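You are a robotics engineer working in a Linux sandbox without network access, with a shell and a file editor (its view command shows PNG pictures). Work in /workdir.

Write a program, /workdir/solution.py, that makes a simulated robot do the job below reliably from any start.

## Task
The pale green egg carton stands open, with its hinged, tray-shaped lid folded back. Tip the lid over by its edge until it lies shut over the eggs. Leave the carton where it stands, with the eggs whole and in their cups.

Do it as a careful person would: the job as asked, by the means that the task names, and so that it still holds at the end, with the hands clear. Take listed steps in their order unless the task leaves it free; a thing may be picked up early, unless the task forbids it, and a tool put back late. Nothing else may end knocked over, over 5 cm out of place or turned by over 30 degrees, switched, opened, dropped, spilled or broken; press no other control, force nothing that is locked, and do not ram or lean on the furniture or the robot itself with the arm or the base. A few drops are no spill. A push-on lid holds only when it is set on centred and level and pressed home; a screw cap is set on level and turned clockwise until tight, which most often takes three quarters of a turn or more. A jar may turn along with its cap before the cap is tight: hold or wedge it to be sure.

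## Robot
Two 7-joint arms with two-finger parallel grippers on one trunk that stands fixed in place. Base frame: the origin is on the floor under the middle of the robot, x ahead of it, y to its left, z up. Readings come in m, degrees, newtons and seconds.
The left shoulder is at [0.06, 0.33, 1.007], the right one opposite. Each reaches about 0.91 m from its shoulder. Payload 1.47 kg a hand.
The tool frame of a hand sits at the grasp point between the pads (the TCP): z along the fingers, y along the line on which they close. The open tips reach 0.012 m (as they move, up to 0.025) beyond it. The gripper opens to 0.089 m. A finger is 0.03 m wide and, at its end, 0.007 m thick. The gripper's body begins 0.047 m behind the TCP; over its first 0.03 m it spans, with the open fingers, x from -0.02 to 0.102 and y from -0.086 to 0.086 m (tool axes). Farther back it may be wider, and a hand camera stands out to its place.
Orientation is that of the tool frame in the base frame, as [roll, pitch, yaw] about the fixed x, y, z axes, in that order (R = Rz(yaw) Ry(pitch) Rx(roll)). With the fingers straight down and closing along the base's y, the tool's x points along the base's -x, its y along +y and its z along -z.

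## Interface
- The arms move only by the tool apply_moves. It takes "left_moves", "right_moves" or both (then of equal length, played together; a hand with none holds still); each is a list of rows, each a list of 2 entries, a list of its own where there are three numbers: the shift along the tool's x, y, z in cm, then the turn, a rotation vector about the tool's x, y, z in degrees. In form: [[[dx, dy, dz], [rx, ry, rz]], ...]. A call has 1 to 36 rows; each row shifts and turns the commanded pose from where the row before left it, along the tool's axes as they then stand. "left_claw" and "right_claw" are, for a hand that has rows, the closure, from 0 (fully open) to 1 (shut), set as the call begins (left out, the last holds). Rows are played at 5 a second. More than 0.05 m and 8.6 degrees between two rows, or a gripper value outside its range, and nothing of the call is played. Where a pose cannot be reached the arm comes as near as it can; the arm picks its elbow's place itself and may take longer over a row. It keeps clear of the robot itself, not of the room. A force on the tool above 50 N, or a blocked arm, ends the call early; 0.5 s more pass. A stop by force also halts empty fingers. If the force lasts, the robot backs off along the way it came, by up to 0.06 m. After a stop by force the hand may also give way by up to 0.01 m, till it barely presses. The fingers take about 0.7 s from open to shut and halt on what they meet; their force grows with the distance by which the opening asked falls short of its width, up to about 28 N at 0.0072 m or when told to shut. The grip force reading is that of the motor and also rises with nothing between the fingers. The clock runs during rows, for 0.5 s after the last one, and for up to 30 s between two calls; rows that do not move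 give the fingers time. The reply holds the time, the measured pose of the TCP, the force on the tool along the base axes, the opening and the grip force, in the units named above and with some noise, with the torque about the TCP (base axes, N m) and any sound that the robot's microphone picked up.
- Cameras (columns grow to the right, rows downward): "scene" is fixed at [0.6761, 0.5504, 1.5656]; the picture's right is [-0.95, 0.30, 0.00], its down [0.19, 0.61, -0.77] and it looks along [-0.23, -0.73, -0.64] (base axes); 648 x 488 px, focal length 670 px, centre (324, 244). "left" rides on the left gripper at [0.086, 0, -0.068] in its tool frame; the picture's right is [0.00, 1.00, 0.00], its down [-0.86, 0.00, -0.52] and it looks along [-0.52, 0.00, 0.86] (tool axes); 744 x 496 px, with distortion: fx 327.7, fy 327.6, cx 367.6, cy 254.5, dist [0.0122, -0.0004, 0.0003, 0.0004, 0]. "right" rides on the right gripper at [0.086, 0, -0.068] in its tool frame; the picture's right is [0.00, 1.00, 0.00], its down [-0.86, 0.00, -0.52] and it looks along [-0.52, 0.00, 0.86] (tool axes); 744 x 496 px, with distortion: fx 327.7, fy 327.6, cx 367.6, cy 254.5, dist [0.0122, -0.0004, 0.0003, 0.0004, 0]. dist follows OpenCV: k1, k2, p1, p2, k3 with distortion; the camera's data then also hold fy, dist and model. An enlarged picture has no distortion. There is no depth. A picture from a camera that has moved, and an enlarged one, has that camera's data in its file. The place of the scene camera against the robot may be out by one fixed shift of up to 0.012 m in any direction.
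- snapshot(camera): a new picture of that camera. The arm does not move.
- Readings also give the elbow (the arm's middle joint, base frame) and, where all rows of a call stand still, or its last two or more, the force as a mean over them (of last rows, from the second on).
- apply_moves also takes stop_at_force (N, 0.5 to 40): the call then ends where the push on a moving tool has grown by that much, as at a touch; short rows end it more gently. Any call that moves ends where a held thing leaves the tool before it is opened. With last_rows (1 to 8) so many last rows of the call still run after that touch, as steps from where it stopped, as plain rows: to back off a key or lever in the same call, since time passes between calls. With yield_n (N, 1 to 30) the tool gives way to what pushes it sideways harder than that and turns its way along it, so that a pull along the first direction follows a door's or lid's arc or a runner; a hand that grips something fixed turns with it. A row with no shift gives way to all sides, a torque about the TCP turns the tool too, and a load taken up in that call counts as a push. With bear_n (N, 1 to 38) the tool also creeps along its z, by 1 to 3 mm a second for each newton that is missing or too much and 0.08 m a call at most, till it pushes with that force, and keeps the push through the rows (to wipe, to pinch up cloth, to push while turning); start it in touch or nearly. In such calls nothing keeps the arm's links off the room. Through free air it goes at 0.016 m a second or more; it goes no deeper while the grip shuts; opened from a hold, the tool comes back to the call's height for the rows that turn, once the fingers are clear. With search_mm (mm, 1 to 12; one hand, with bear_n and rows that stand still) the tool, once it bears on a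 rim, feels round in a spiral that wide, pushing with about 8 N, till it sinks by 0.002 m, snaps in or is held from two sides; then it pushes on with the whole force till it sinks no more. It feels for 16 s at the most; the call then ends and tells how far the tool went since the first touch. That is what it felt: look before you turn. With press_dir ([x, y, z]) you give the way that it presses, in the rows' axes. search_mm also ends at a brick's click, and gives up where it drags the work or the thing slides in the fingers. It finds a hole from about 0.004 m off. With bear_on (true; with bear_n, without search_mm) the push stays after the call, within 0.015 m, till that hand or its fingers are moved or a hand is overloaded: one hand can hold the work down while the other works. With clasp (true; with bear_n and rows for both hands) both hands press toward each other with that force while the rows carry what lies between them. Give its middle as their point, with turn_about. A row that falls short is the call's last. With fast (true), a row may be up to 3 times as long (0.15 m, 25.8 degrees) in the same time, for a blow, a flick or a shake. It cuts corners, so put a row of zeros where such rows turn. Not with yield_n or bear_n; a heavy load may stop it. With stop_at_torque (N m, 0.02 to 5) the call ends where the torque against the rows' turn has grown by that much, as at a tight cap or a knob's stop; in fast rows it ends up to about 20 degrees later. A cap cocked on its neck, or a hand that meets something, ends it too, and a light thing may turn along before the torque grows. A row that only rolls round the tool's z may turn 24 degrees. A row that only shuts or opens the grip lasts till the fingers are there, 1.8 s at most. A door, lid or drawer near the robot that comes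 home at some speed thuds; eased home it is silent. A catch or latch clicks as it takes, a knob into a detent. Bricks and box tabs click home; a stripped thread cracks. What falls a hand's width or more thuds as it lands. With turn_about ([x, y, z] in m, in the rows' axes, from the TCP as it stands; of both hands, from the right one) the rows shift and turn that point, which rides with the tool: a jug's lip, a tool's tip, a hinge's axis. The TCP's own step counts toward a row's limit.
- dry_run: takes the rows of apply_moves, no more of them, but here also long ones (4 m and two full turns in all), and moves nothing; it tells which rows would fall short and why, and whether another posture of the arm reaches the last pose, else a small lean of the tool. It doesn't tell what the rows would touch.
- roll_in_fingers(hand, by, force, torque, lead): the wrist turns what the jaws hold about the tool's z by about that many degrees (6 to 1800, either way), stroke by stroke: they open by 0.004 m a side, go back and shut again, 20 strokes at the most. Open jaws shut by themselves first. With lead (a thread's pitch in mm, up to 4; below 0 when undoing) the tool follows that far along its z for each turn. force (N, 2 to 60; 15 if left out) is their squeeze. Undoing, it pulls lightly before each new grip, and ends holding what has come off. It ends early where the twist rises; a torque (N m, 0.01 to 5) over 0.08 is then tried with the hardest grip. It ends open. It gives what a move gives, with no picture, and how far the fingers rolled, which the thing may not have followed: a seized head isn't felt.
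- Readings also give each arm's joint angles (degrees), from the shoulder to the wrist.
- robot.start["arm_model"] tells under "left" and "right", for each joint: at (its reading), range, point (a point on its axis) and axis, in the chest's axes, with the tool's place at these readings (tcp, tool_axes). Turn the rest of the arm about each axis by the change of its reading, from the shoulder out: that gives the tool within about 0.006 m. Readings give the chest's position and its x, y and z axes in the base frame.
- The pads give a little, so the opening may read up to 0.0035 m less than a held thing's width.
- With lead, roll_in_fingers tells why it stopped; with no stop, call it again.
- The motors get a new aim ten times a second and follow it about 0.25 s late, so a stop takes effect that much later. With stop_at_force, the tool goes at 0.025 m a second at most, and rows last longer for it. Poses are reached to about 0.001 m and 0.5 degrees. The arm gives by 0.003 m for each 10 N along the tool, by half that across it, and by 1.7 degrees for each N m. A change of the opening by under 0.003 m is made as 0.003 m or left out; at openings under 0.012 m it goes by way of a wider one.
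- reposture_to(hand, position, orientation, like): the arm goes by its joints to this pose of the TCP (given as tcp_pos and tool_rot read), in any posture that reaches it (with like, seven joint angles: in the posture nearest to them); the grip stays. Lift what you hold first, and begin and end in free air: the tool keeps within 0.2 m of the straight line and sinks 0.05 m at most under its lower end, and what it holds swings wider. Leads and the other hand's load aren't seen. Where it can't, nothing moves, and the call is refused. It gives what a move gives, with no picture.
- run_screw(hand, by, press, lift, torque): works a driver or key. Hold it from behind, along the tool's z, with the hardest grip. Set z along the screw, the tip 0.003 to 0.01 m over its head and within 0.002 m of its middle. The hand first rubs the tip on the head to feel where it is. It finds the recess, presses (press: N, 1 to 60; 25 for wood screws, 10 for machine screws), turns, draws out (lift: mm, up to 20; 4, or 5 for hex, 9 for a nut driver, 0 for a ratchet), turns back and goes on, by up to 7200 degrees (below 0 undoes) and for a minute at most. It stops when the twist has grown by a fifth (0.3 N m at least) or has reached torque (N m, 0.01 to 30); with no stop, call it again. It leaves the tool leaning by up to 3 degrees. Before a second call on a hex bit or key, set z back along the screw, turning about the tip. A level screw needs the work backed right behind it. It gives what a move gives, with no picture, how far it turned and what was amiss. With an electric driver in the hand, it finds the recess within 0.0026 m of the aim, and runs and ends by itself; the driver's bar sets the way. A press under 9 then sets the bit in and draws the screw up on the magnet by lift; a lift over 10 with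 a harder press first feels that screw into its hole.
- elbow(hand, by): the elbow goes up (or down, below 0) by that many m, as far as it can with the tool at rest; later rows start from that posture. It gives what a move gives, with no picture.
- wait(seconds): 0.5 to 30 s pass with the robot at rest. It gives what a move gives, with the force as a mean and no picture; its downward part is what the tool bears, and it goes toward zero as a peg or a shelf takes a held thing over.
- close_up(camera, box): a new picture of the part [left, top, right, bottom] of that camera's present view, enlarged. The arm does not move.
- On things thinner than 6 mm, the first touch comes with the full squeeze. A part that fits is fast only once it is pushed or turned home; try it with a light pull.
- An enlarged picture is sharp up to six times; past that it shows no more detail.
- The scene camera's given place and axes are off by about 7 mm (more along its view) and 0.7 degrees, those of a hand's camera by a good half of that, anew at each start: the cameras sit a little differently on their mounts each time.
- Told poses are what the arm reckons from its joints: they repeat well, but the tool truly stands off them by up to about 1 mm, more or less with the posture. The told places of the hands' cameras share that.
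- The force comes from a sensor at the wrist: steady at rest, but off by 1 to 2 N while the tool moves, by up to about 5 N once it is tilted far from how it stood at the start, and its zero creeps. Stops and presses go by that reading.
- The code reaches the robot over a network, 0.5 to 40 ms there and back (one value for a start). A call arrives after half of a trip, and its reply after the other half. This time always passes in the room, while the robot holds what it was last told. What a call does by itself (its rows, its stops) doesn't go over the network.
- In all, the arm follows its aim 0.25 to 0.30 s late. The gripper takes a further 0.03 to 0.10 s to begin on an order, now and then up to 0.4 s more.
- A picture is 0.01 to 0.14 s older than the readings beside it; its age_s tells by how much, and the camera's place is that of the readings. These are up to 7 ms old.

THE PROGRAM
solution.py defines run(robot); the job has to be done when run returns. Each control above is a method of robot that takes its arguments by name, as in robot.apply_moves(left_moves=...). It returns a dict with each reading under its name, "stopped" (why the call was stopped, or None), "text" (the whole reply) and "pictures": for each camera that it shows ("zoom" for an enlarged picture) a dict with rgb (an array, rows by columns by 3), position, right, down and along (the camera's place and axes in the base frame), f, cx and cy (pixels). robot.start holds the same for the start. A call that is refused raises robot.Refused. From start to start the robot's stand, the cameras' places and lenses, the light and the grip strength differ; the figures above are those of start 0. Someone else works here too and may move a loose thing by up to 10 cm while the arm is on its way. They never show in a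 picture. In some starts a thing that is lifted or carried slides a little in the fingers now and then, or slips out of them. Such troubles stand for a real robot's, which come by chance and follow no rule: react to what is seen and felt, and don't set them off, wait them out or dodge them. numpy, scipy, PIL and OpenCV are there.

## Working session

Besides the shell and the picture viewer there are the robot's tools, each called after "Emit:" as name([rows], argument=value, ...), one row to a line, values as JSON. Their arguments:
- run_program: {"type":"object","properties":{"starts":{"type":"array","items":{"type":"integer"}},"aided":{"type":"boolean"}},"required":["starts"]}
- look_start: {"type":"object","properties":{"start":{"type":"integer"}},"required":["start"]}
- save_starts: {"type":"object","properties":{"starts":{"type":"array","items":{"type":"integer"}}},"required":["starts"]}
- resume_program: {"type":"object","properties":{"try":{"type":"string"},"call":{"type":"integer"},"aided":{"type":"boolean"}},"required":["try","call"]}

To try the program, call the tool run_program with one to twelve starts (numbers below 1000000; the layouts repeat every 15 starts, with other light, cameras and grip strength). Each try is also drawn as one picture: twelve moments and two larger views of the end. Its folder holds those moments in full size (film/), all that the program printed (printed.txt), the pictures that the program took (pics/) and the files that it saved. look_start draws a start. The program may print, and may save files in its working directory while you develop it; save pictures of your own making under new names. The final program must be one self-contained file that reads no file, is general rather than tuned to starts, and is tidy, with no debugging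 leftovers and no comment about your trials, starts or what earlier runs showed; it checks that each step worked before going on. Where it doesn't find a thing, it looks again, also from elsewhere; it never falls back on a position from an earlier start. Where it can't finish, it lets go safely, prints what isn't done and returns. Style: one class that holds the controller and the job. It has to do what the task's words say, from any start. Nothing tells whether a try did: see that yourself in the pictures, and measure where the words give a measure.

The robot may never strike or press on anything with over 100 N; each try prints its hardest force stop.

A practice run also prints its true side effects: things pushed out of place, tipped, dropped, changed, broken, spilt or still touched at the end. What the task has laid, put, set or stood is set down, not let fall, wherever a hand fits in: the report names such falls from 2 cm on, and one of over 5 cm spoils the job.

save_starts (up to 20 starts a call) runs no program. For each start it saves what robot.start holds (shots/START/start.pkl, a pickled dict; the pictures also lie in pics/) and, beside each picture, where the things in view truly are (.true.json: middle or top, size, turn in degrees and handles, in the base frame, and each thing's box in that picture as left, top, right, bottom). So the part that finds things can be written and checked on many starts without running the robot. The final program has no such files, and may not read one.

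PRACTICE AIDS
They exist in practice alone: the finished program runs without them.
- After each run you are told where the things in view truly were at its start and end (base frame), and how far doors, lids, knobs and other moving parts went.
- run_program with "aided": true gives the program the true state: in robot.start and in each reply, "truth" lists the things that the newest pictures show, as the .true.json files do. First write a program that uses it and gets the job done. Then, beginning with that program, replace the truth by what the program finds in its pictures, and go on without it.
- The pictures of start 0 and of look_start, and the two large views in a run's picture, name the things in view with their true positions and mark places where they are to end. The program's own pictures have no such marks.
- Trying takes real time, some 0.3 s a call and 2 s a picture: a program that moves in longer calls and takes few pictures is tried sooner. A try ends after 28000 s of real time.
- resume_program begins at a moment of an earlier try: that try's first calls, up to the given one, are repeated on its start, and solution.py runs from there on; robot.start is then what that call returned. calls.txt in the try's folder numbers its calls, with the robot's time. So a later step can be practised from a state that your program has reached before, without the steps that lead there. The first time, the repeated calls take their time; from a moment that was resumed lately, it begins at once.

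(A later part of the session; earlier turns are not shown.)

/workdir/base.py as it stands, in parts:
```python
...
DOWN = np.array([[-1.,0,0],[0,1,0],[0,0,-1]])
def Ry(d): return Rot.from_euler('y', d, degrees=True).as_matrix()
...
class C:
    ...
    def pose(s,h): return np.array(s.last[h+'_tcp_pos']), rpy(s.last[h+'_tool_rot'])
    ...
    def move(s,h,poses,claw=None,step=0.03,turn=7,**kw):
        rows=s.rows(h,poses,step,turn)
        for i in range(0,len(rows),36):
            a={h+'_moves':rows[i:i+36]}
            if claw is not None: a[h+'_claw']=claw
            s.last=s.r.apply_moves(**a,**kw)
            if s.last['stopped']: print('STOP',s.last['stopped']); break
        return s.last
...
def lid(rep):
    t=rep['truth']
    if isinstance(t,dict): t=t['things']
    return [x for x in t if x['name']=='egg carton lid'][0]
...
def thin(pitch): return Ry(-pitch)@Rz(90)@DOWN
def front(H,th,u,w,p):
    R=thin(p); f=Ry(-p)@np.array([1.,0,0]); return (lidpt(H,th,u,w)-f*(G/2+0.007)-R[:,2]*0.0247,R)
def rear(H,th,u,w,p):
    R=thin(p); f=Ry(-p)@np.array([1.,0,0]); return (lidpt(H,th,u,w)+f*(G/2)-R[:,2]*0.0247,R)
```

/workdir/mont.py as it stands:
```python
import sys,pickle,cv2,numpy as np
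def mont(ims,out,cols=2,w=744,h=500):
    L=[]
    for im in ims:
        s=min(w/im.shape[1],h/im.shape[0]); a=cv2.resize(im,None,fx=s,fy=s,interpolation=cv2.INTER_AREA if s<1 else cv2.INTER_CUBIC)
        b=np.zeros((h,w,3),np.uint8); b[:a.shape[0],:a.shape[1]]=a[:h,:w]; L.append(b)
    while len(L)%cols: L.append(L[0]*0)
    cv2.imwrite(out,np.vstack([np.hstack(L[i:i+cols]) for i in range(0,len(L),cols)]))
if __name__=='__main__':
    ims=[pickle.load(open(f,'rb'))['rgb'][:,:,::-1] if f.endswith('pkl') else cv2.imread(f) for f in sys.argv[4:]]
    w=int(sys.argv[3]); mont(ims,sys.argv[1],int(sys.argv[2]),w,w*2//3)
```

```bash
cd /workdir; cat > exp1.py <<'EOF'
def run(robot):
    c=C(robot)
    views=[]
    def snap(cam,tag):
        r=robot.snapshot(camera=cam); p=dict(r['pictures'][cam]); p.update(cam=cam,tag=tag,tcp=c.pose('left'),truth=r['truth'],grip=c.last['left_grip_width']); views.append(p)
        L=[(x['pivot'],x['axis'],x['now']) for x in r['truth'] if x['name']=='egg carton lid']
        if not views[:-1] or L!=snap.L: print(tag,c.last['time'],L)
        snap.L=L
    def hinge(): return np.array(snap.L[0][0])
    snap('scene','s0'); H=hinge()
    c.move('right',[([0.30,-0.3,1.25],DOWN)])
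    c.move('left',[(H+[-0.05,0,0.15],Ry(-10)@DOWN)]); snap('left','a0'); H=hinge()
    c.move('left',[(H+[-0.03,-0.02,0.15],thin(10))]); snap('left','a1'); H=hinge()
    c.move('left',[front(H,150,0.18,-0.03,45)]); snap('left','a2'); H=hinge()
    P=front(H,150,0.135,0.018,45)
    c.move('left',[P],claw=1-G/0.089); e0=c.pose('left')[0]-P[0]
    c.last=robot.wait(seconds=0.6); print('err',(e0*1000).round(1),((c.pose('left')[0]-P[0])*1000).round(1))
    snap('left','a3'); H=hinge()
    c.move('left',[front(H,150,0.105,0.018,45)]+[front(H,th,0.105,0.009,np.clip(th-100,15,45)) for th in (150,140,130,120)],step=0.008); snap('left','b120')
    c.move('left',[front(H,th,0.106,0.009,np.clip(th-100,15,45)) for th in (110,100,90,80)]+[rear(H,th,0.090,0.038,15) for th in (70,60)],step=0.008); snap('left','b60')
    for th in (50,40,30,20,10,0):
        c.move('left',[rear(H,th,0.090,0.039,15)],step=0.008); print(th,lid(c.last)['now'],c.last['left_ft_force'],'click' in c.last['text'],end=' | ')
    print()
    c.move('left',[(H+[0.06,0.0,0.11],thin(15)),(H+[0.02,-0.02,0.14],thin(15))],claw=0); snap('left','c1'); snap('scene','s1')
    pickle.dump(views,open('views.pkl','wb'))
EOF
cat base.py exp1.py > solution.py
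```

```text
(no output)
```

Emit:
run_program(starts=[0,1,2,3,4,5,6,7,8,9,10,14], aided=true)

```text
start 0: the program ran to its end; ended at 29 s after 24 calls; force stops 0; side effects: none; picture: runs/009_start0/film.png
truly, at the start (base frame, m): egg carton lid middle [0.559, 0.05, 0.951], turned to 150.0 degrees (shut 0.0, open 150.0); egg middle [0.645, 0.101, 0.944], turned -120.0 degrees; egg middle [0.695, -0.001, 0.944], turned 90.0 degrees; egg carton middle [0.67, 0.05, 0.927], turned 90.0 degrees; egg middle [0.695, 0.05, 0.944], turned 140.0 degrees; egg middle [0.695, 0.101, 0.944], turned -170.0 degrees
truly, at the end (base frame, m): egg carton lid middle [0.67, 0.05, 0.969], turned to -0.0 degrees (shut 0.0, open 150.0); egg carton middle [0.67, 0.05, 0.927], turned 90.0 degrees; glass mixing bowl middle [0.83, -0.15, 0.948], turned -90.0 degrees; bacon bit middle [0.864, -0.124, 0.947], turned -10.0 degrees; bacon bit middle [0.832, -0.188, 0.947], turned -80.0 degrees; bacon bit middle [0.864, -0.181, 0.947], turned -114.0 degrees; turner middle [0.795, 0.28, 0.92], turned -84.0 degrees; top drawer middle [0.791, 0.15, 0.776], slid to 0.0 (shut 0.0, open 0.63); toaster browning dial middle [0.917, 0.235, 0.948], turned to 100.0 degrees (shut 0.0, open 250.0); whisk middle [0.85, -0.299, 0.93], turned 159.0 degrees
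truly, parts that move: egg carton lid turns from 0 (shut) to 150 (open) degrees: 150 at the start, -0 to 150 on the way, -0 at the end; top drawer slides from 0 (shut) to 630 (open) mm: 0 at the start, 0 to 0 on the way, 0 at the end; toaster browning dial turns from 0 (shut) to 250 (open) degrees: 100 at the start, 100 to 100 on the way, 100 at the end; toaster cancel button slides from 0 (shut) to 2 (open) mm: -0 at the start, -0 to -0 on the way, -0 at the end; toaster lever slides from 0 (shut) to 76 (open) mm: -0 at the start, -0 to -0 on the way, -0 at the end
s0 0.0 [([0.617, 0.05, 0.945], [0.0, -1.0, 0.0], 150.0)]
err [-0.  -0.1  0.1] [-0.2 -0.1 -0.2]
b120 16.1 [([0.617, 0.05, 0.945], [0.0, -1.0, 0.0], 121.2)]
b60 20.4 [([0.617, 0.05, 0.945], [0.0, -1.0, 0.0], 62.0)]
50 53.1 [0.1, 0.0, -0.2] False | 40 41.8 [-0.2, 0.2, 0.1] False | 30 4.6 [-0.1, -0.1, 0.1] False | 20 -0.0 [-0.2, 0.3, -0.3] True | 10 -0.0 [0.0, 0.2, -0.1] False | 0 -0.0 [-0.2, 0.0, -0.1] False | 
c1 28.9 [([0.617, 0.05, 0.945], [0.0, -1.0, 0.0], -0.0)]

start 1: the program ran to its end; ended at 28 s after 24 calls; force stops 0; side effects: none; picture: runs/009_start1/film.png
truly, at the start (base frame, m): egg carton lid middle [0.509, 0.05, 0.951], turned to 150.0 degrees (shut 0.0, open 150.0); egg middle [0.595, 0.1, 0.944], turned -120.0 degrees; egg middle [0.645, 0.1, 0.944], turned -170.0 degrees; egg carton middle [0.62, 0.05, 0.927], turned 90.0 degrees; egg middle [0.645, 0.05, 0.944], turned 140.0 degrees
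truly, at the end (base frame, m): egg carton lid middle [0.62, 0.05, 0.969], turned to -0.0 degrees (shut 0.0, open 150.0); egg carton middle [0.62, 0.05, 0.927], turned 90.0 degrees; glass mixing bowl middle [0.78, -0.15, 0.948], turned -90.0 degrees; bacon bit middle [0.814, -0.181, 0.947], turned -114.0 degrees; turner middle [0.745, 0.28, 0.92], turned -84.0 degrees; top drawer middle [0.741, 0.15, 0.776], slid to 0.0 (shut 0.0, open 0.63); toaster browning dial middle [0.867, 0.235, 0.948], turned to 100.0 degrees (shut 0.0, open 250.0); whisk middle [0.8, -0.299, 0.93], turned 159.0 degrees
truly, parts that move: egg carton lid turns from 0 (shut) to 150 (open) degrees: 150 at the start, -0 to 150 on the way, -0 at the end; top drawer slides from 0 (shut) to 630 (open) mm: 0 at the start, 0 to 0 on the way, 0 at the end; toaster browning dial turns from 0 (shut) to 250 (open) degrees: 100 at the start, 100 to 100 on the way, 100 at the end; toaster cancel button slides from 0 (shut) to 2 (open) mm: -0 at the start, -0 to -0 on the way, -0 at the end; toaster lever slides from 0 (shut) to 76 (open) mm: -0 at the start, -0 to -0 on the way, -0 at the end; second drawer slides from 0 (shut) to 630 (open) mm: 0 at the start, 0 to 0 on the way, 0 at the end
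s0 0.0 [([0.567, 0.05, 0.945], [0.0, -1.0, 0.0], 150.0)]
err [-0.   0.5 -1.2] [-0.5  0.4 -0.8]
b120 15.6 [([0.567, 0.05, 0.945], [0.0, -1.0, 0.0], 121.5)]
b60 19.8 [([0.567, 0.05, 0.945], [0.0, -1.0, 0.0], 62.5)]
50 53.2 [0.1, 0.0, 0.3] False | 40 43.0 [0.0, -0.3, 0.1] False | 30 15.0 [-0.1, 0.0, 0.4] False | 20 -0.0 [0.0, -0.1, 0.4] True | 10 -0.0 [0.0, -0.1, 0.1] False | 0 -0.0 [0.1, 0.1, 0.1] False | 
c1 28.2 [([0.567, 0.05, 0.945], [0.0, -1.0, 0.0], -0.0)]

start 2: the program ran to its end; ended at 27 s after 24 calls; force stops 0; side effects: none; picture: runs/009_start2/film.png
truly, at the start (base frame, m): egg carton lid middle [0.509, 0.0, 0.951], turned to 150.0 degrees (shut 0.0, open 150.0); egg middle [0.595, 0.05, 0.944], turned -120.0 degrees; egg middle [0.645, 0.05, 0.944], turned -170.0 degrees; egg carton middle [0.62, 0.0, 0.927], turned 90.0 degrees; egg middle [0.645, 0.0, 0.944], turned 140.0 degrees; egg middle [0.645, -0.051, 0.944], turned 90.0 degrees
truly, at the end (base frame, m): egg carton lid middle [0.62, 0.0, 0.969], turned to -0.0 degrees (shut 0.0, open 150.0); egg carton middle [0.62, 0.0, 0.927], turned 90.0 degrees; glass mixing bowl middle [0.78, -0.2, 0.948], turned -90.0 degrees; bacon bit middle [0.814, -0.231, 0.947], turned -114.0 degrees; turner middle [0.745, 0.23, 0.92], turned -84.0 degrees; top drawer middle [0.741, 0.1, 0.776], slid to 0.0 (shut 0.0, open 0.63); toaster browning dial middle [0.867, 0.185, 0.948], turned to 100.0 degrees (shut 0.0, open 250.0); whisk middle [0.8, -0.349, 0.93], turned 159.0 degrees
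truly, parts that move: egg carton lid turns from 0 (shut) to 150 (open) degrees: 150 at the start, -0 to 150 on the way, -0 at the end; top drawer slides from 0 (shut) to 630 (open) mm: 0 at the start, 0 to 0 on the way, 0 at the end; toaster browning dial turns from 0 (shut) to 250 (open) degrees: 100 at the start, 100 to 100 on the way, 100 at the end; toaster cancel button slides from 0 (shut) to 2 (open) mm: -0 at the start, -0 to -0 on the way, -0 at the end; toaster lever slides from 0 (shut) to 76 (open) mm: -0 at the start, -0 to -0 on the way, -0 at the end; second drawer slides from 0 (shut) to 630 (open) mm: 0 at the start, 0 to 0 on the way, 0 at the end
s0 0.0 [([0.567, 0.0, 0.945], [0.0, -1.0, 0.0], 150.0)]
err [-0.2 -1.  -0.8] [-0.3 -1.  -0.4]
b120 14.9 [([0.567, 0.0, 0.945], [0.0, -1.0, 0.0], 121.4)]
b60 19.0 [([0.567, 0.0, 0.945], [0.0, -1.0, 0.0], 61.7)]
50 52.6 [0.2, 0.2, 0.1] False | 40 42.8 [0.3, 0.1, -0.1] False | 30 10.0 [0.1, 0.0, 0.1] False | 20 -0.0 [0.5, -0.1, 0.2] True | 10 -0.0 [0.4, 0.4, 0.3] False | 0 -0.0 [0.4, 0.2, 0.4] False | 
c1 27.0 [([0.567, 0.0, 0.945], [0.0, -1.0, 0.0], -0.0)]

start 3: the program ran to its end; ended at 31 s after 24 calls; force stops 0; side effects: none; picture: runs/009_start3/film.png
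truly, at the start (base frame, m): egg carton lid middle [0.559, 0.05, 0.951], turned to 150.0 degrees (shut 0.0, open 150.0); egg middle [0.695, -0.001, 0.944], turned 90.0 degrees; egg middle [0.645, 0.1, 0.944], turned -120.0 degrees; egg carton middle [0.67, 0.05, 0.927], turned 90.0 degrees; egg middle [0.695, 0.05, 0.944], turned 140.0 degrees
truly, at the end (base frame, m): egg carton lid middle [0.67, 0.05, 0.969], turned to -0.0 degrees (shut 0.0, open 150.0); egg carton middle [0.67, 0.05, 0.927], turned 90.0 degrees; bacon bit middle [0.783, -0.135, 0.947], turned 10.0 degrees; glass mixing bowl middle [0.83, -0.15, 0.948], turned -90.0 degrees; bacon bit middle [0.864, -0.181, 0.947], turned -114.0 degrees; turner middle [0.795, 0.28, 0.92], turned -84.0 degrees; top drawer middle [0.791, 0.15, 0.776], slid to 0.0 (shut 0.0, open 0.63); toaster browning dial middle [0.917, 0.235, 0.948], turned to 100.0 degrees (shut 0.0, open 250.0); whisk middle [0.85, -0.299, 0.93], turned 159.0 degrees
truly, parts that move: egg carton lid turns from 0 (shut) to 150 (open) degrees: 150 at the start, -0 to 150 on the way, -0 at the end; top drawer slides from 0 (shut) to 630 (open) mm: 0 at the start, 0 to 0 on the way, 0 at the end; toaster browning dial turns from 0 (shut) to 250 (open) degrees: 100 at the start, 100 to 100 on the way, 100 at the end; toaster cancel button slides from 0 (shut) to 2 (open) mm: -0 at the start, -0 to -0 on the way, -0 at the end; toaster lever slides from 0 (shut) to 76 (open) mm: -0 at the start, -0 to -0 on the way, -0 at the end; second drawer slides from 0 (shut) to 630 (open) mm: 0 at the start, 0 to 0 on the way, 0 at the end
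s0 0.0 [([0.617, 0.05, 0.945], [0.0, -1.0, 0.0], 150.0)]
err [-0.6 -0.1 -0.9] [-0.7 -0.3 -0.5]
b120 17.7 [([0.617, 0.05, 0.945], [0.0, -1.0, 0.0], 121.1)]
b60 21.9 [([0.617, 0.05, 0.945], [0.0, -1.0, 0.0], 62.3)]
50 52.7 [0.6, -0.8, 0.1] False | 40 43.1 [0.4, -0.6, -0.4] False | 30 17.4 [0.1, -0.7, -0.1] False | 20 -0.0 [0.8, -1.0, -0.6] True | 10 -0.0 [0.9, -0.2, 0.2] False | 0 -0.0 [0.4, -1.0, 0.1] False | 
c1 30.8 [([0.617, 0.05, 0.945], [0.0, -1.0, 0.0], -0.0)]

start 4: the program ran to its end; ended at 28 s after 24 calls; force stops 0; side effects: none; picture: runs/009_start4/film.png
truly, at the start (base frame, m): egg carton lid middle [0.509, 0.05, 0.951], turned to 150.0 degrees (shut 0.0, open 150.0); egg middle [0.645, -0.001, 0.944], turned 90.0 degrees; egg middle [0.595, 0.101, 0.944], turned -120.0 degrees; egg carton middle [0.62, 0.05, 0.927], turned 90.0 degrees; egg middle [0.645, 0.05, 0.944], turned 140.0 degrees
truly, at the end (base frame, m): egg carton lid middle [0.621, 0.05, 0.969], turned to -0.0 degrees (shut 0.0, open 150.0); egg carton middle [0.62, 0.05, 0.927], turned 90.0 degrees; glass mixing bowl middle [0.78, -0.15, 0.948], turned -90.0 degrees; bacon bit middle [0.814, -0.181, 0.947], turned -114.0 degrees; turner middle [0.745, 0.28, 0.92], turned -84.0 degrees; top drawer middle [0.741, 0.15, 0.776], slid to 0.0 (shut 0.0, open 0.63); toaster browning dial middle [0.867, 0.235, 0.948], turned to 100.0 degrees (shut 0.0, open 250.0); whisk middle [0.8, -0.299, 0.93], turned 159.0 degrees
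truly, parts that move: egg carton lid turns from 0 (shut) to 150 (open) degrees: 150 at the start, -0 to 150 on the way, -0 at the end; top drawer slides from 0 (shut) to 630 (open) mm: 0 at the start, 0 to 0 on the way, 0 at the end; toaster browning dial turns from 0 (shut) to 250 (open) degrees: 100 at the start, 100 to 100 on the way, 100 at the end; toaster cancel button slides from 0 (shut) to 2 (open) mm: -0 at the start, -0 to -0 on the way, -0 at the end; toaster lever slides from 0 (shut) to 76 (open) mm: -0 at the start, -0 to -0 on the way, -0 at the end; second drawer slides from 0 (shut) to 630 (open) mm: 0 at the start, 0 to 0 on the way, 0 at the end
s0 0.0 [([0.567, 0.05, 0.945], [0.0, -1.0, 0.0], 150.0)]
err [-0.7 -0.3  0. ] [-0.6 -0.3 -0.1]
b120 15.6 [([0.567, 0.05, 0.945], [0.0, -1.0, 0.0], 121.3)]
b60 19.8 [([0.567, 0.05, 0.945], [0.0, -1.0, 0.0], 61.8)]
50 52.6 [-0.1, -0.1, -0.3] False | 40 42.9 [-0.3, -0.2, 0.2] False | 30 9.7 [-0.1, -0.1, 0.1] False | 20 -0.0 [-0.3, -0.3, 0.2] True | 10 -0.0 [-0.4, -0.1, 0.0] False | 0 -0.0 [-0.4, -0.1, -0.1] False | 
c1 27.9 [([0.567, 0.05, 0.945], [0.0, -1.0, 0.0], -0.0)]

start 5: the program ran to its end; ended at 27 s after 24 calls; force stops 0; side effects: none; picture: runs/009_start5/film.png
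truly, at the start (base frame, m): egg carton lid middle [0.509, 0.0, 0.951], turned to 150.0 degrees (shut 0.0, open 150.0); egg middle [0.595, 0.051, 0.944], turned -120.0 degrees; egg middle [0.645, 0.051, 0.944], turned -170.0 degrees; egg carton middle [0.62, 0.0, 0.927], turned 90.0 degrees; egg middle [0.645, 0.0, 0.944], turned 140.0 degrees; egg middle [0.645, -0.051, 0.944], turned 90.0 degrees
truly, at the end (base frame, m): egg carton lid middle [0.62, 0.0, 0.969], turned to -0.0 degrees (shut 0.0, open 150.0); egg carton middle [0.62, 0.0, 0.927], turned 90.0 degrees; glass mixing bowl middle [0.78, -0.2, 0.948], turned -90.0 degrees; bacon bit middle [0.782, -0.238, 0.947], turned -80.0 degrees; bacon bit middle [0.814, -0.231, 0.947], turned -114.0 degrees; turner middle [0.745, 0.23, 0.92], turned -84.0 degrees; top drawer middle [0.741, 0.1, 0.776], slid to 0.0 (shut 0.0, open 0.63); toaster browning dial middle [0.867, 0.185, 0.948], turned to 100.0 degrees (shut 0.0, open 250.0); whisk middle [0.8, -0.349, 0.93], turned 159.0 degrees
truly, parts that move: egg carton lid turns from 0 (shut) to 150 (open) degrees: 150 at the start, -0 to 150 on the way, -0 at the end; top drawer slides from 0 (shut) to 630 (open) mm: 0 at the start, 0 to 0 on the way, 0 at the end; toaster browning dial turns from 0 (shut) to 250 (open) degrees: 100 at the start, 100 to 100 on the way, 100 at the end; toaster cancel button slides from 0 (shut) to 2 (open) mm: -0 at the start, -0 to -0 on the way, -0 at the end; toaster lever slides from 0 (shut) to 76 (open) mm: -0 at the start, -0 to -0 on the way, -0 at the end; second drawer slides from 0 (shut) to 630 (open) mm: 0 at the start, 0 to 0 on the way, 0 at the end
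s0 0.0 [([0.567, 0.0, 0.945], [0.0, -1.0, 0.0], 150.0)]
err [-0.3  0.3 -0.7] [-0.5  0.3 -0.4]
b120 14.6 [([0.567, 0.0, 0.945], [0.0, -1.0, 0.0], 120.7)]
b60 18.7 [([0.567, 0.0, 0.945], [0.0, -1.0, 0.0], 62.3)]
50 53.1 [-0.1, -0.1, 0.0] False | 40 43.2 [0.2, 0.0, 0.2] False | 30 18.2 [-0.2, 0.0, 0.3] False | 20 -0.0 [0.4, -0.1, 0.0] True | 10 -0.0 [0.2, 0.4, 0.3] False | 0 -0.0 [-0.1, 0.2, 0.1] False | 
c1 27.0 [([0.567, 0.0, 0.945], [0.0, -1.0, 0.0], -0.0)]

start 6: the program ran to its end; ended at 28 s after 24 calls; force stops 0; side effects: none; picture: runs/009_start6/film.png
truly, at the start (base frame, m): egg carton lid middle [0.559, 0.05, 0.951], turned to 150.0 degrees (shut 0.0, open 150.0); egg middle [0.645, 0.1, 0.944], turned -120.0 degrees
truly, at the end (base frame, m): egg carton lid middle [0.671, 0.05, 0.969], turned to -0.0 degrees (shut 0.0, open 150.0); egg carton middle [0.671, 0.05, 0.927], turned 89.0 degrees; bacon bit middle [0.783, -0.135, 0.947], turned 10.0 degrees; bacon bit middle [0.791, -0.182, 0.947], turned -55.0 degrees; glass mixing bowl middle [0.83, -0.15, 0.948], turned -90.0 degrees; bacon bit middle [0.832, -0.189, 0.947], turned -80.0 degrees; turner middle [0.795, 0.28, 0.92], turned -84.0 degrees; top drawer middle [0.791, 0.15, 0.776], slid to 0.0 (shut 0.0, open 0.63); toaster browning dial middle [0.917, 0.235, 0.948], turned to 100.0 degrees (shut 0.0, open 250.0); whisk middle [0.85, -0.299, 0.93], turned 159.0 degrees
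truly, parts that move: egg carton lid turns from 0 (shut) to 150 (open) degrees: 150 at the start, -0 to 150 on the way, -0 at the end; top drawer slides from 0 (shut) to 630 (open) mm: 0 at the start, 0 to 0 on the way, 0 at the end; toaster browning dial turns from 0 (shut) to 250 (open) degrees: 100 at the start, 100 to 100 on the way, 100 at the end; toaster cancel button slides from 0 (shut) to 2 (open) mm: -0 at the start, -0 to -0 on the way, -0 at the end; toaster lever slides from 0 (shut) to 76 (open) mm: -0 at the start, -0 to -0 on the way, -0 at the end
s0 0.0 [([0.617, 0.05, 0.945], [0.0, -1.0, 0.0], 150.0)]
err [-0.2  0.5 -0.2] [-0.4  0.4  0.2]
b120 15.7 [([0.618, 0.051, 0.945], [-0.01, -1.0, 0.0], 121.9)]
b60 19.8 [([0.618, 0.051, 0.945], [-0.01, -1.0, 0.0], 62.6)]
50 53.2 [0.0, 0.2, 0.2] False | 40 43.6 [-0.1, 0.1, -0.1] False | 30 14.8 [-0.2, 0.1, -0.1] False | 20 -0.0 [-0.2, 0.3, -0.1] True | 10 -0.0 [-0.2, 0.1, 0.1] False | 0 -0.0 [-0.1, 0.0, 0.2] False | 
c1 28.2 [([0.618, 0.051, 0.945], [-0.01, -1.0, 0.0], -0.0)]

start 7: the program ran to its end; ended at 29 s after 24 calls; force stops 0; side effects: none; picture: runs/009_start7/film.png
truly, at the start (base frame, m): egg carton lid middle [0.509, 0.05, 0.951], turned to 150.0 degrees (shut 0.0, open 150.0); egg middle [0.595, 0.1, 0.944], turned -120.0 degrees; egg middle [0.645, 0.1, 0.944], turned -170.0 degrees; egg middle [0.645, -0.001, 0.944], turned 90.0 degrees; egg carton middle [0.62, 0.05, 0.927], turned 90.0 degrees; egg middle [0.645, 0.05, 0.944], turned 140.0 degrees
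truly, at the end (base frame, m): egg carton lid middle [0.62, 0.05, 0.969], turned to -0.0 degrees (shut 0.0, open 150.0); egg carton middle [0.62, 0.05, 0.927], turned 90.0 degrees; bacon bit middle [0.733, -0.135, 0.947], turned 10.0 degrees; bacon bit middle [0.741, -0.182, 0.947], turned -55.0 degrees; glass mixing bowl middle [0.78, -0.15, 0.948], turned -90.0 degrees; bacon bit middle [0.782, -0.189, 0.947], turned -80.0 degrees; bacon bit middle [0.814, -0.181, 0.947], turned -114.0 degrees; turner middle [0.745, 0.28, 0.92], turned -84.0 degrees; top drawer middle [0.741, 0.15, 0.776], slid to 0.0 (shut 0.0, open 0.63); toaster browning dial middle [0.867, 0.235, 0.948], turned to 100.0 degrees (shut 0.0, open 250.0); toaster cancel button middle [0.87, 0.295, 0.948], slid to -0.0 (shut 0.0, open 0.002); whisk middle [0.8, -0.299, 0.93], turned 159.0 degrees
truly, parts that move: egg carton lid turns from 0 (shut) to 150 (open) degrees: 150 at the start, -0 to 150 on the way, -0 at the end; top drawer slides from 0 (shut) to 630 (open) mm: 0 at the start, 0 to 0 on the way, 0 at the end; toaster browning dial turns from 0 (shut) to 250 (open) degrees: 100 at the start, 100 to 100 on the way, 100 at the end; toaster cancel button slides from 0 (shut) to 2 (open) mm: -0 at the start, -0 to -0 on the way, -0 at the end; toaster lever slides from 0 (shut) to 76 (open) mm: -0 at the start, -0 to -0 on the way, -0 at the end
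s0 0.0 [([0.567, 0.05, 0.945], [0.0, -1.0, 0.0], 150.0)]
err [-0.7 -0.6 -1.4] [-0.8 -0.6 -1. ]
b120 16.7 [([0.567, 0.05, 0.945], [0.0, -1.0, 0.0], 121.6)]
b60 20.9 [([0.567, 0.05, 0.945], [0.0, -1.0, 0.0], 61.9)]
50 52.8 [-0.4, -0.4, 0.0] False | 40 42.9 [-0.2, -0.1, -0.3] False | 30 5.5 [-0.2, -0.2, -0.2] False | 20 -0.0 [-0.3, -0.2, -0.3] True | 10 -0.0 [-0.6, -0.3, -0.1] False | 0 -0.0 [-0.1, 0.0, 0.0] False | 
c1 29.0 [([0.567, 0.05, 0.945], [0.0, -1.0, 0.0], -0.0)]

start 8: the program ran to its end; ended at 28 s after 24 calls; force stops 0; side effects: none; picture: runs/009_start8/film.png
truly, at the start (base frame, m): egg carton lid middle [0.509, 0.0, 0.951], turned to 150.0 degrees (shut 0.0, open 150.0); egg middle [0.595, 0.05, 0.944], turned -120.0 degrees; egg middle [0.645, -0.051, 0.944], turned 90.0 degrees; egg carton middle [0.62, 0.0, 0.927], turned 90.0 degrees; egg middle [0.645, 0.0, 0.944], turned 140.0 degrees; egg middle [0.645, 0.05, 0.944], turned -170.0 degrees
truly, at the end (base frame, m): egg carton lid middle [0.62, 0.0, 0.969], turned to -0.0 degrees (shut 0.0, open 150.0); egg carton middle [0.62, 0.0, 0.927], turned 90.0 degrees; glass mixing bowl middle [0.78, -0.2, 0.948], turned -90.0 degrees; bacon bit middle [0.814, -0.231, 0.947], turned -114.0 degrees; turner middle [0.745, 0.23, 0.92], turned -84.0 degrees; top drawer middle [0.741, 0.1, 0.776], slid to 0.0 (shut 0.0, open 0.63); toaster browning dial middle [0.867, 0.185, 0.948], turned to 100.0 degrees (shut 0.0, open 250.0); whisk middle [0.8, -0.349, 0.93], turned 159.0 degrees
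truly, parts that move: egg carton lid turns from 0 (shut) to 150 (open) degrees: 150 at the start, -0 to 150 on the way, -0 at the end; top drawer slides from 0 (shut) to 630 (open) mm: 0 at the start, 0 to 0 on the way, 0 at the end; toaster browning dial turns from 0 (shut) to 250 (open) degrees: 100 at the start, 100 to 100 on the way, 100 at the end; toaster cancel button slides from 0 (shut) to 2 (open) mm: -0 at the start, -0 to -0 on the way, -0 at the end; toaster lever slides from 0 (shut) to 76 (open) mm: -0 at the start, -0 to -0 on the way, -0 at the end
s0 0.0 [([0.567, 0.0, 0.945], [0.0, -1.0, 0.0], 150.0)]
err [-0.1 -0.2 -0.9] [-0.2 -0.3 -0.6]
b120 15.6 [([0.567, 0.0, 0.945], [0.0, -1.0, 0.0], 122.3)]
b60 19.8 [([0.567, 0.0, 0.945], [0.0, -1.0, 0.0], 62.0)]
50 53.0 [-0.4, 0.3, 0.3] False | 40 42.5 [-0.3, 0.2, 0.1] False | 30 7.8 [0.1, 0.5, 0.3] False | 20 -0.0 [0.1, 0.8, 0.1] True | 10 -0.0 [-0.5, 0.3, 0.3] False | 0 -0.0 [-0.4, 0.3, 0.4] False | 
c1 27.9 [([0.567, 0.0, 0.945], [0.0, -1.0, 0.0], -0.0)]

start 9: the program ran to its end; ended at 30 s after 24 calls; force stops 0; side effects: none; picture: runs/009_start9/film.png
truly, at the start (base frame, m): egg carton lid middle [0.559, 0.05, 0.951], turned to 150.0 degrees (shut 0.0, open 150.0); egg middle [0.645, 0.1, 0.944], turned -120.0 degrees
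truly, at the end (base frame, m): egg carton lid middle [0.67, 0.05, 0.969], turned to -0.0 degrees (shut 0.0, open 150.0); egg carton middle [0.67, 0.05, 0.927], turned 90.0 degrees; glass mixing bowl middle [0.83, -0.15, 0.948], turned -90.0 degrees; turner middle [0.795, 0.28, 0.92], turned -84.0 degrees; top drawer middle [0.791, 0.15, 0.776], slid to 0.0 (shut 0.0, open 0.63); toaster browning dial middle [0.917, 0.235, 0.948], turned to 100.0 degrees (shut 0.0, open 250.0); whisk middle [0.85, -0.299, 0.93], turned 159.0 degrees
truly, parts that move: egg carton lid turns from 0 (shut) to 150 (open) degrees: 150 at the start, -0 to 150 on the way, -0 at the end; top drawer slides from 0 (shut) to 630 (open) mm: 0 at the start, 0 to 0 on the way, 0 at the end; toaster browning dial turns from 0 (shut) to 250 (open) degrees: 100 at the start, 100 to 100 on the way, 100 at the end; toaster cancel button slides from 0 (shut) to 2 (open) mm: -0 at the start, -0 to -0 on the way, -0 at the end; toaster lever slides from 0 (shut) to 76 (open) mm: -0 at the start, -0 to -0 on the way, -0 at the end; second drawer slides from 0 (shut) to 630 (open) mm: 0 at the start, 0 to 0 on the way, 0 at the end
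s0 0.0 [([0.617, 0.05, 0.945], [0.0, -1.0, 0.0], 150.0)]
err [-0.1 -0.3 -0.9] [-0.3 -0.2 -0.4]
b120 17.0 [([0.617, 0.05, 0.945], [0.0, -1.0, 0.0], 121.5)]
b60 21.2 [([0.617, 0.05, 0.945], [0.0, -1.0, 0.0], 62.0)]
50 53.0 [0.9, 0.2, 0.4] False | 40 42.4 [0.6, 0.3, 0.3] False | 30 7.8 [1.2, 0.0, 1.1] False | 20 -0.0 [0.9, 0.0, 1.0] True | 10 -0.0 [0.6, -0.6, 0.2] False | 0 -0.0 [1.2, 0.2, 0.5] False | 
c1 29.6 [([0.617, 0.05, 0.945], [0.0, -1.0, 0.0], -0.0)]

start 10: the program ran to its end; ended at 29 s after 24 calls; force stops 0; side effects: none; picture: runs/009_start10/film.png
truly, at the start (base frame, m): egg carton lid middle [0.509, 0.05, 0.951], turned to 150.0 degrees (shut 0.0, open 150.0); egg middle [0.595, 0.1, 0.944], turned -120.0 degrees
truly, at the end (base frame, m): egg carton lid middle [0.62, 0.05, 0.969], turned to -0.0 degrees (shut 0.0, open 150.0); egg carton middle [0.62, 0.05, 0.927], turned 90.0 degrees; glass mixing bowl middle [0.78, -0.15, 0.948], turned -90.0 degrees; turner middle [0.745, 0.28, 0.92], turned -84.0 degrees; top drawer middle [0.741, 0.15, 0.776], slid to 0.0 (shut 0.0, open 0.63); toaster browning dial middle [0.867, 0.235, 0.948], turned to 100.0 degrees (shut 0.0, open 250.0); whisk middle [0.8, -0.299, 0.93], turned 159.0 degrees
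truly, parts that move: egg carton lid turns from 0 (shut) to 150 (open) degrees: 150 at the start, -0 to 150 on the way, -0 at the end; top drawer slides from 0 (shut) to 630 (open) mm: 0 at the start, 0 to 0 on the way, 0 at the end; toaster browning dial turns from 0 (shut) to 250 (open) degrees: 100 at the start, 100 to 100 on the way, 100 at the end; toaster cancel button slides from 0 (shut) to 2 (open) mm: -0 at the start, -0 to -0 on the way, -0 at the end; toaster lever slides from 0 (shut) to 76 (open) mm: -0 at the start, -0 to -0 on the way, -0 at the end; second drawer slides from 0 (shut) to 630 (open) mm: 0 at the start, 0 to 0 on the way, 0 at the end
s0 0.0 [([0.567, 0.05, 0.945], [0.0, -1.0, 0.0], 150.0)]
err [ 0.8 -0.2  0. ] [ 0.7 -0.1  0.4]
b120 16.1 [([0.567, 0.05, 0.945], [0.0, -1.0, 0.0], 121.8)]
b60 20.3 [([0.567, 0.05, 0.945], [0.0, -1.0, 0.0], 62.3)]
50 52.8 [-0.1, 0.1, 0.1] False | 40 42.1 [-0.2, -0.3, 0.1] False | 30 10.3 [-0.4, 0.1, 0.4] False | 20 -0.0 [-0.6, 0.5, 0.0] True | 10 -0.0 [-0.6, -0.4, 0.0] False | 0 -0.0 [-0.3, -0.1, 0.4] False | 
c1 28.9 [([0.567, 0.05, 0.945], [0.0, -1.0, 0.0], -0.0)]

start 14: the program ran to its end; ended at 28 s after 24 calls; force stops 0; side effects: none; picture: runs/009_start14/film.png
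truly, at the start (base frame, m): egg carton lid middle [0.509, 0.0, 0.951], turned to 150.0 degrees (shut 0.0, open 150.0); egg middle [0.645, -0.051, 0.944], turned 90.0 degrees; egg middle [0.595, 0.051, 0.944], turned -120.0 degrees; egg carton middle [0.62, 0.0, 0.927], turned 90.0 degrees; egg middle [0.645, 0.0, 0.944], turned 140.0 degrees
truly, at the end (base frame, m): egg carton lid middle [0.62, 0.0, 0.969], turned to -0.0 degrees (shut 0.0, open 150.0); egg carton middle [0.62, 0.0, 0.927], turned 90.0 degrees; glass mixing bowl middle [0.78, -0.2, 0.948], turned -90.0 degrees; bacon bit middle [0.814, -0.231, 0.947], turned -114.0 degrees; turner middle [0.745, 0.23, 0.92], turned -84.0 degrees; top drawer middle [0.741, 0.1, 0.776], slid to 0.0 (shut 0.0, open 0.63); toaster browning dial middle [0.867, 0.185, 0.948], turned to 100.0 degrees (shut 0.0, open 250.0); whisk middle [0.8, -0.349, 0.93], turned 159.0 degrees
truly, parts that move: egg carton lid turns from 0 (shut) to 150 (open) degrees: 150 at the start, -0 to 150 on the way, -0 at the end; top drawer slides from 0 (shut) to 630 (open) mm: 0 at the start, 0 to 0 on the way, 0 at the end; toaster browning dial turns from 0 (shut) to 250 (open) degrees: 100 at the start, 100 to 100 on the way, 100 at the end; toaster cancel button slides from 0 (shut) to 2 (open) mm: -0 at the start, -0 to -0 on the way, -0 at the end; toaster lever slides from 0 (shut) to 76 (open) mm: -0 at the start, -0 to -0 on the way, -0 at the end; second drawer slides from 0 (shut) to 630 (open) mm: 0 at the start, 0 to 0 on the way, 0 at the end
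s0 0.0 [([0.567, 0.0, 0.945], [0.0, -1.0, 0.0], 150.0)]
err [-0.8 -0.   0.3] [-0.9  0.2  0.3]
b120 15.3 [([0.567, 0.0, 0.945], [0.0, -1.0, 0.0], 121.3)]
b60 19.5 [([0.567, 0.0, 0.945], [0.0, -1.0, 0.0], 61.8)]
50 52.8 [0.0, 0.2, 0.2] False | 40 42.5 [-0.3, 0.0, 0.5] False | 30 9.4 [-0.3, 0.3, 0.2] False | 20 -0.0 [-0.2, 0.0, 0.6] True | 10 -0.0 [0.0, 0.1, 0.3] False | 0 -0.0 [-0.8, 0.0, 0.3] False | 
c1 27.9 [([0.567, 0.0, 0.945], [0.0, -1.0, 0.0], -0.0)]
```

```bash
cd /workdir; cat > t1.py <<'EOF'
import pickle,glob,cv2,numpy as np
from mont import mont
def green(rgb):
    im=rgb.astype(np.float32)+4
    b=cv2.GaussianBlur(im,(0,0),2)
    ok=(b.min(2)>30)&(b.max(2)<235)
    rg=np.median((b[...,0]/b[...,1])[ok]); bg=np.median((b[...,2]/b[...,1])[ok])
    r,g,bl=im[...,0]/rg,im[...,1],im[...,2]/bg
    return g-0.6*r-0.4*bl,(r,g,bl)
ims=[]
for s in [0,1,2,3,4,5,6,7,8,9,10,14]:
    V=pickle.load(open(f'runs/009_start{s}/views.pkl','rb'))
    for v in V[:3]:
        E,_=green(v['rgb'])
        if v['tag']=='a1': ims.append(v['rgb'][:,:,::-1])
        if v['tag']!='a0': ims.append(cv2.cvtColor(np.clip(64+E*6,0,255).astype(np.uint8),cv2.COLOR_GRAY2BGR))
mont(ims,'view/a.jpg',6,300,200)
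EOF
python3 t1.py
```

```text
(no output)
```

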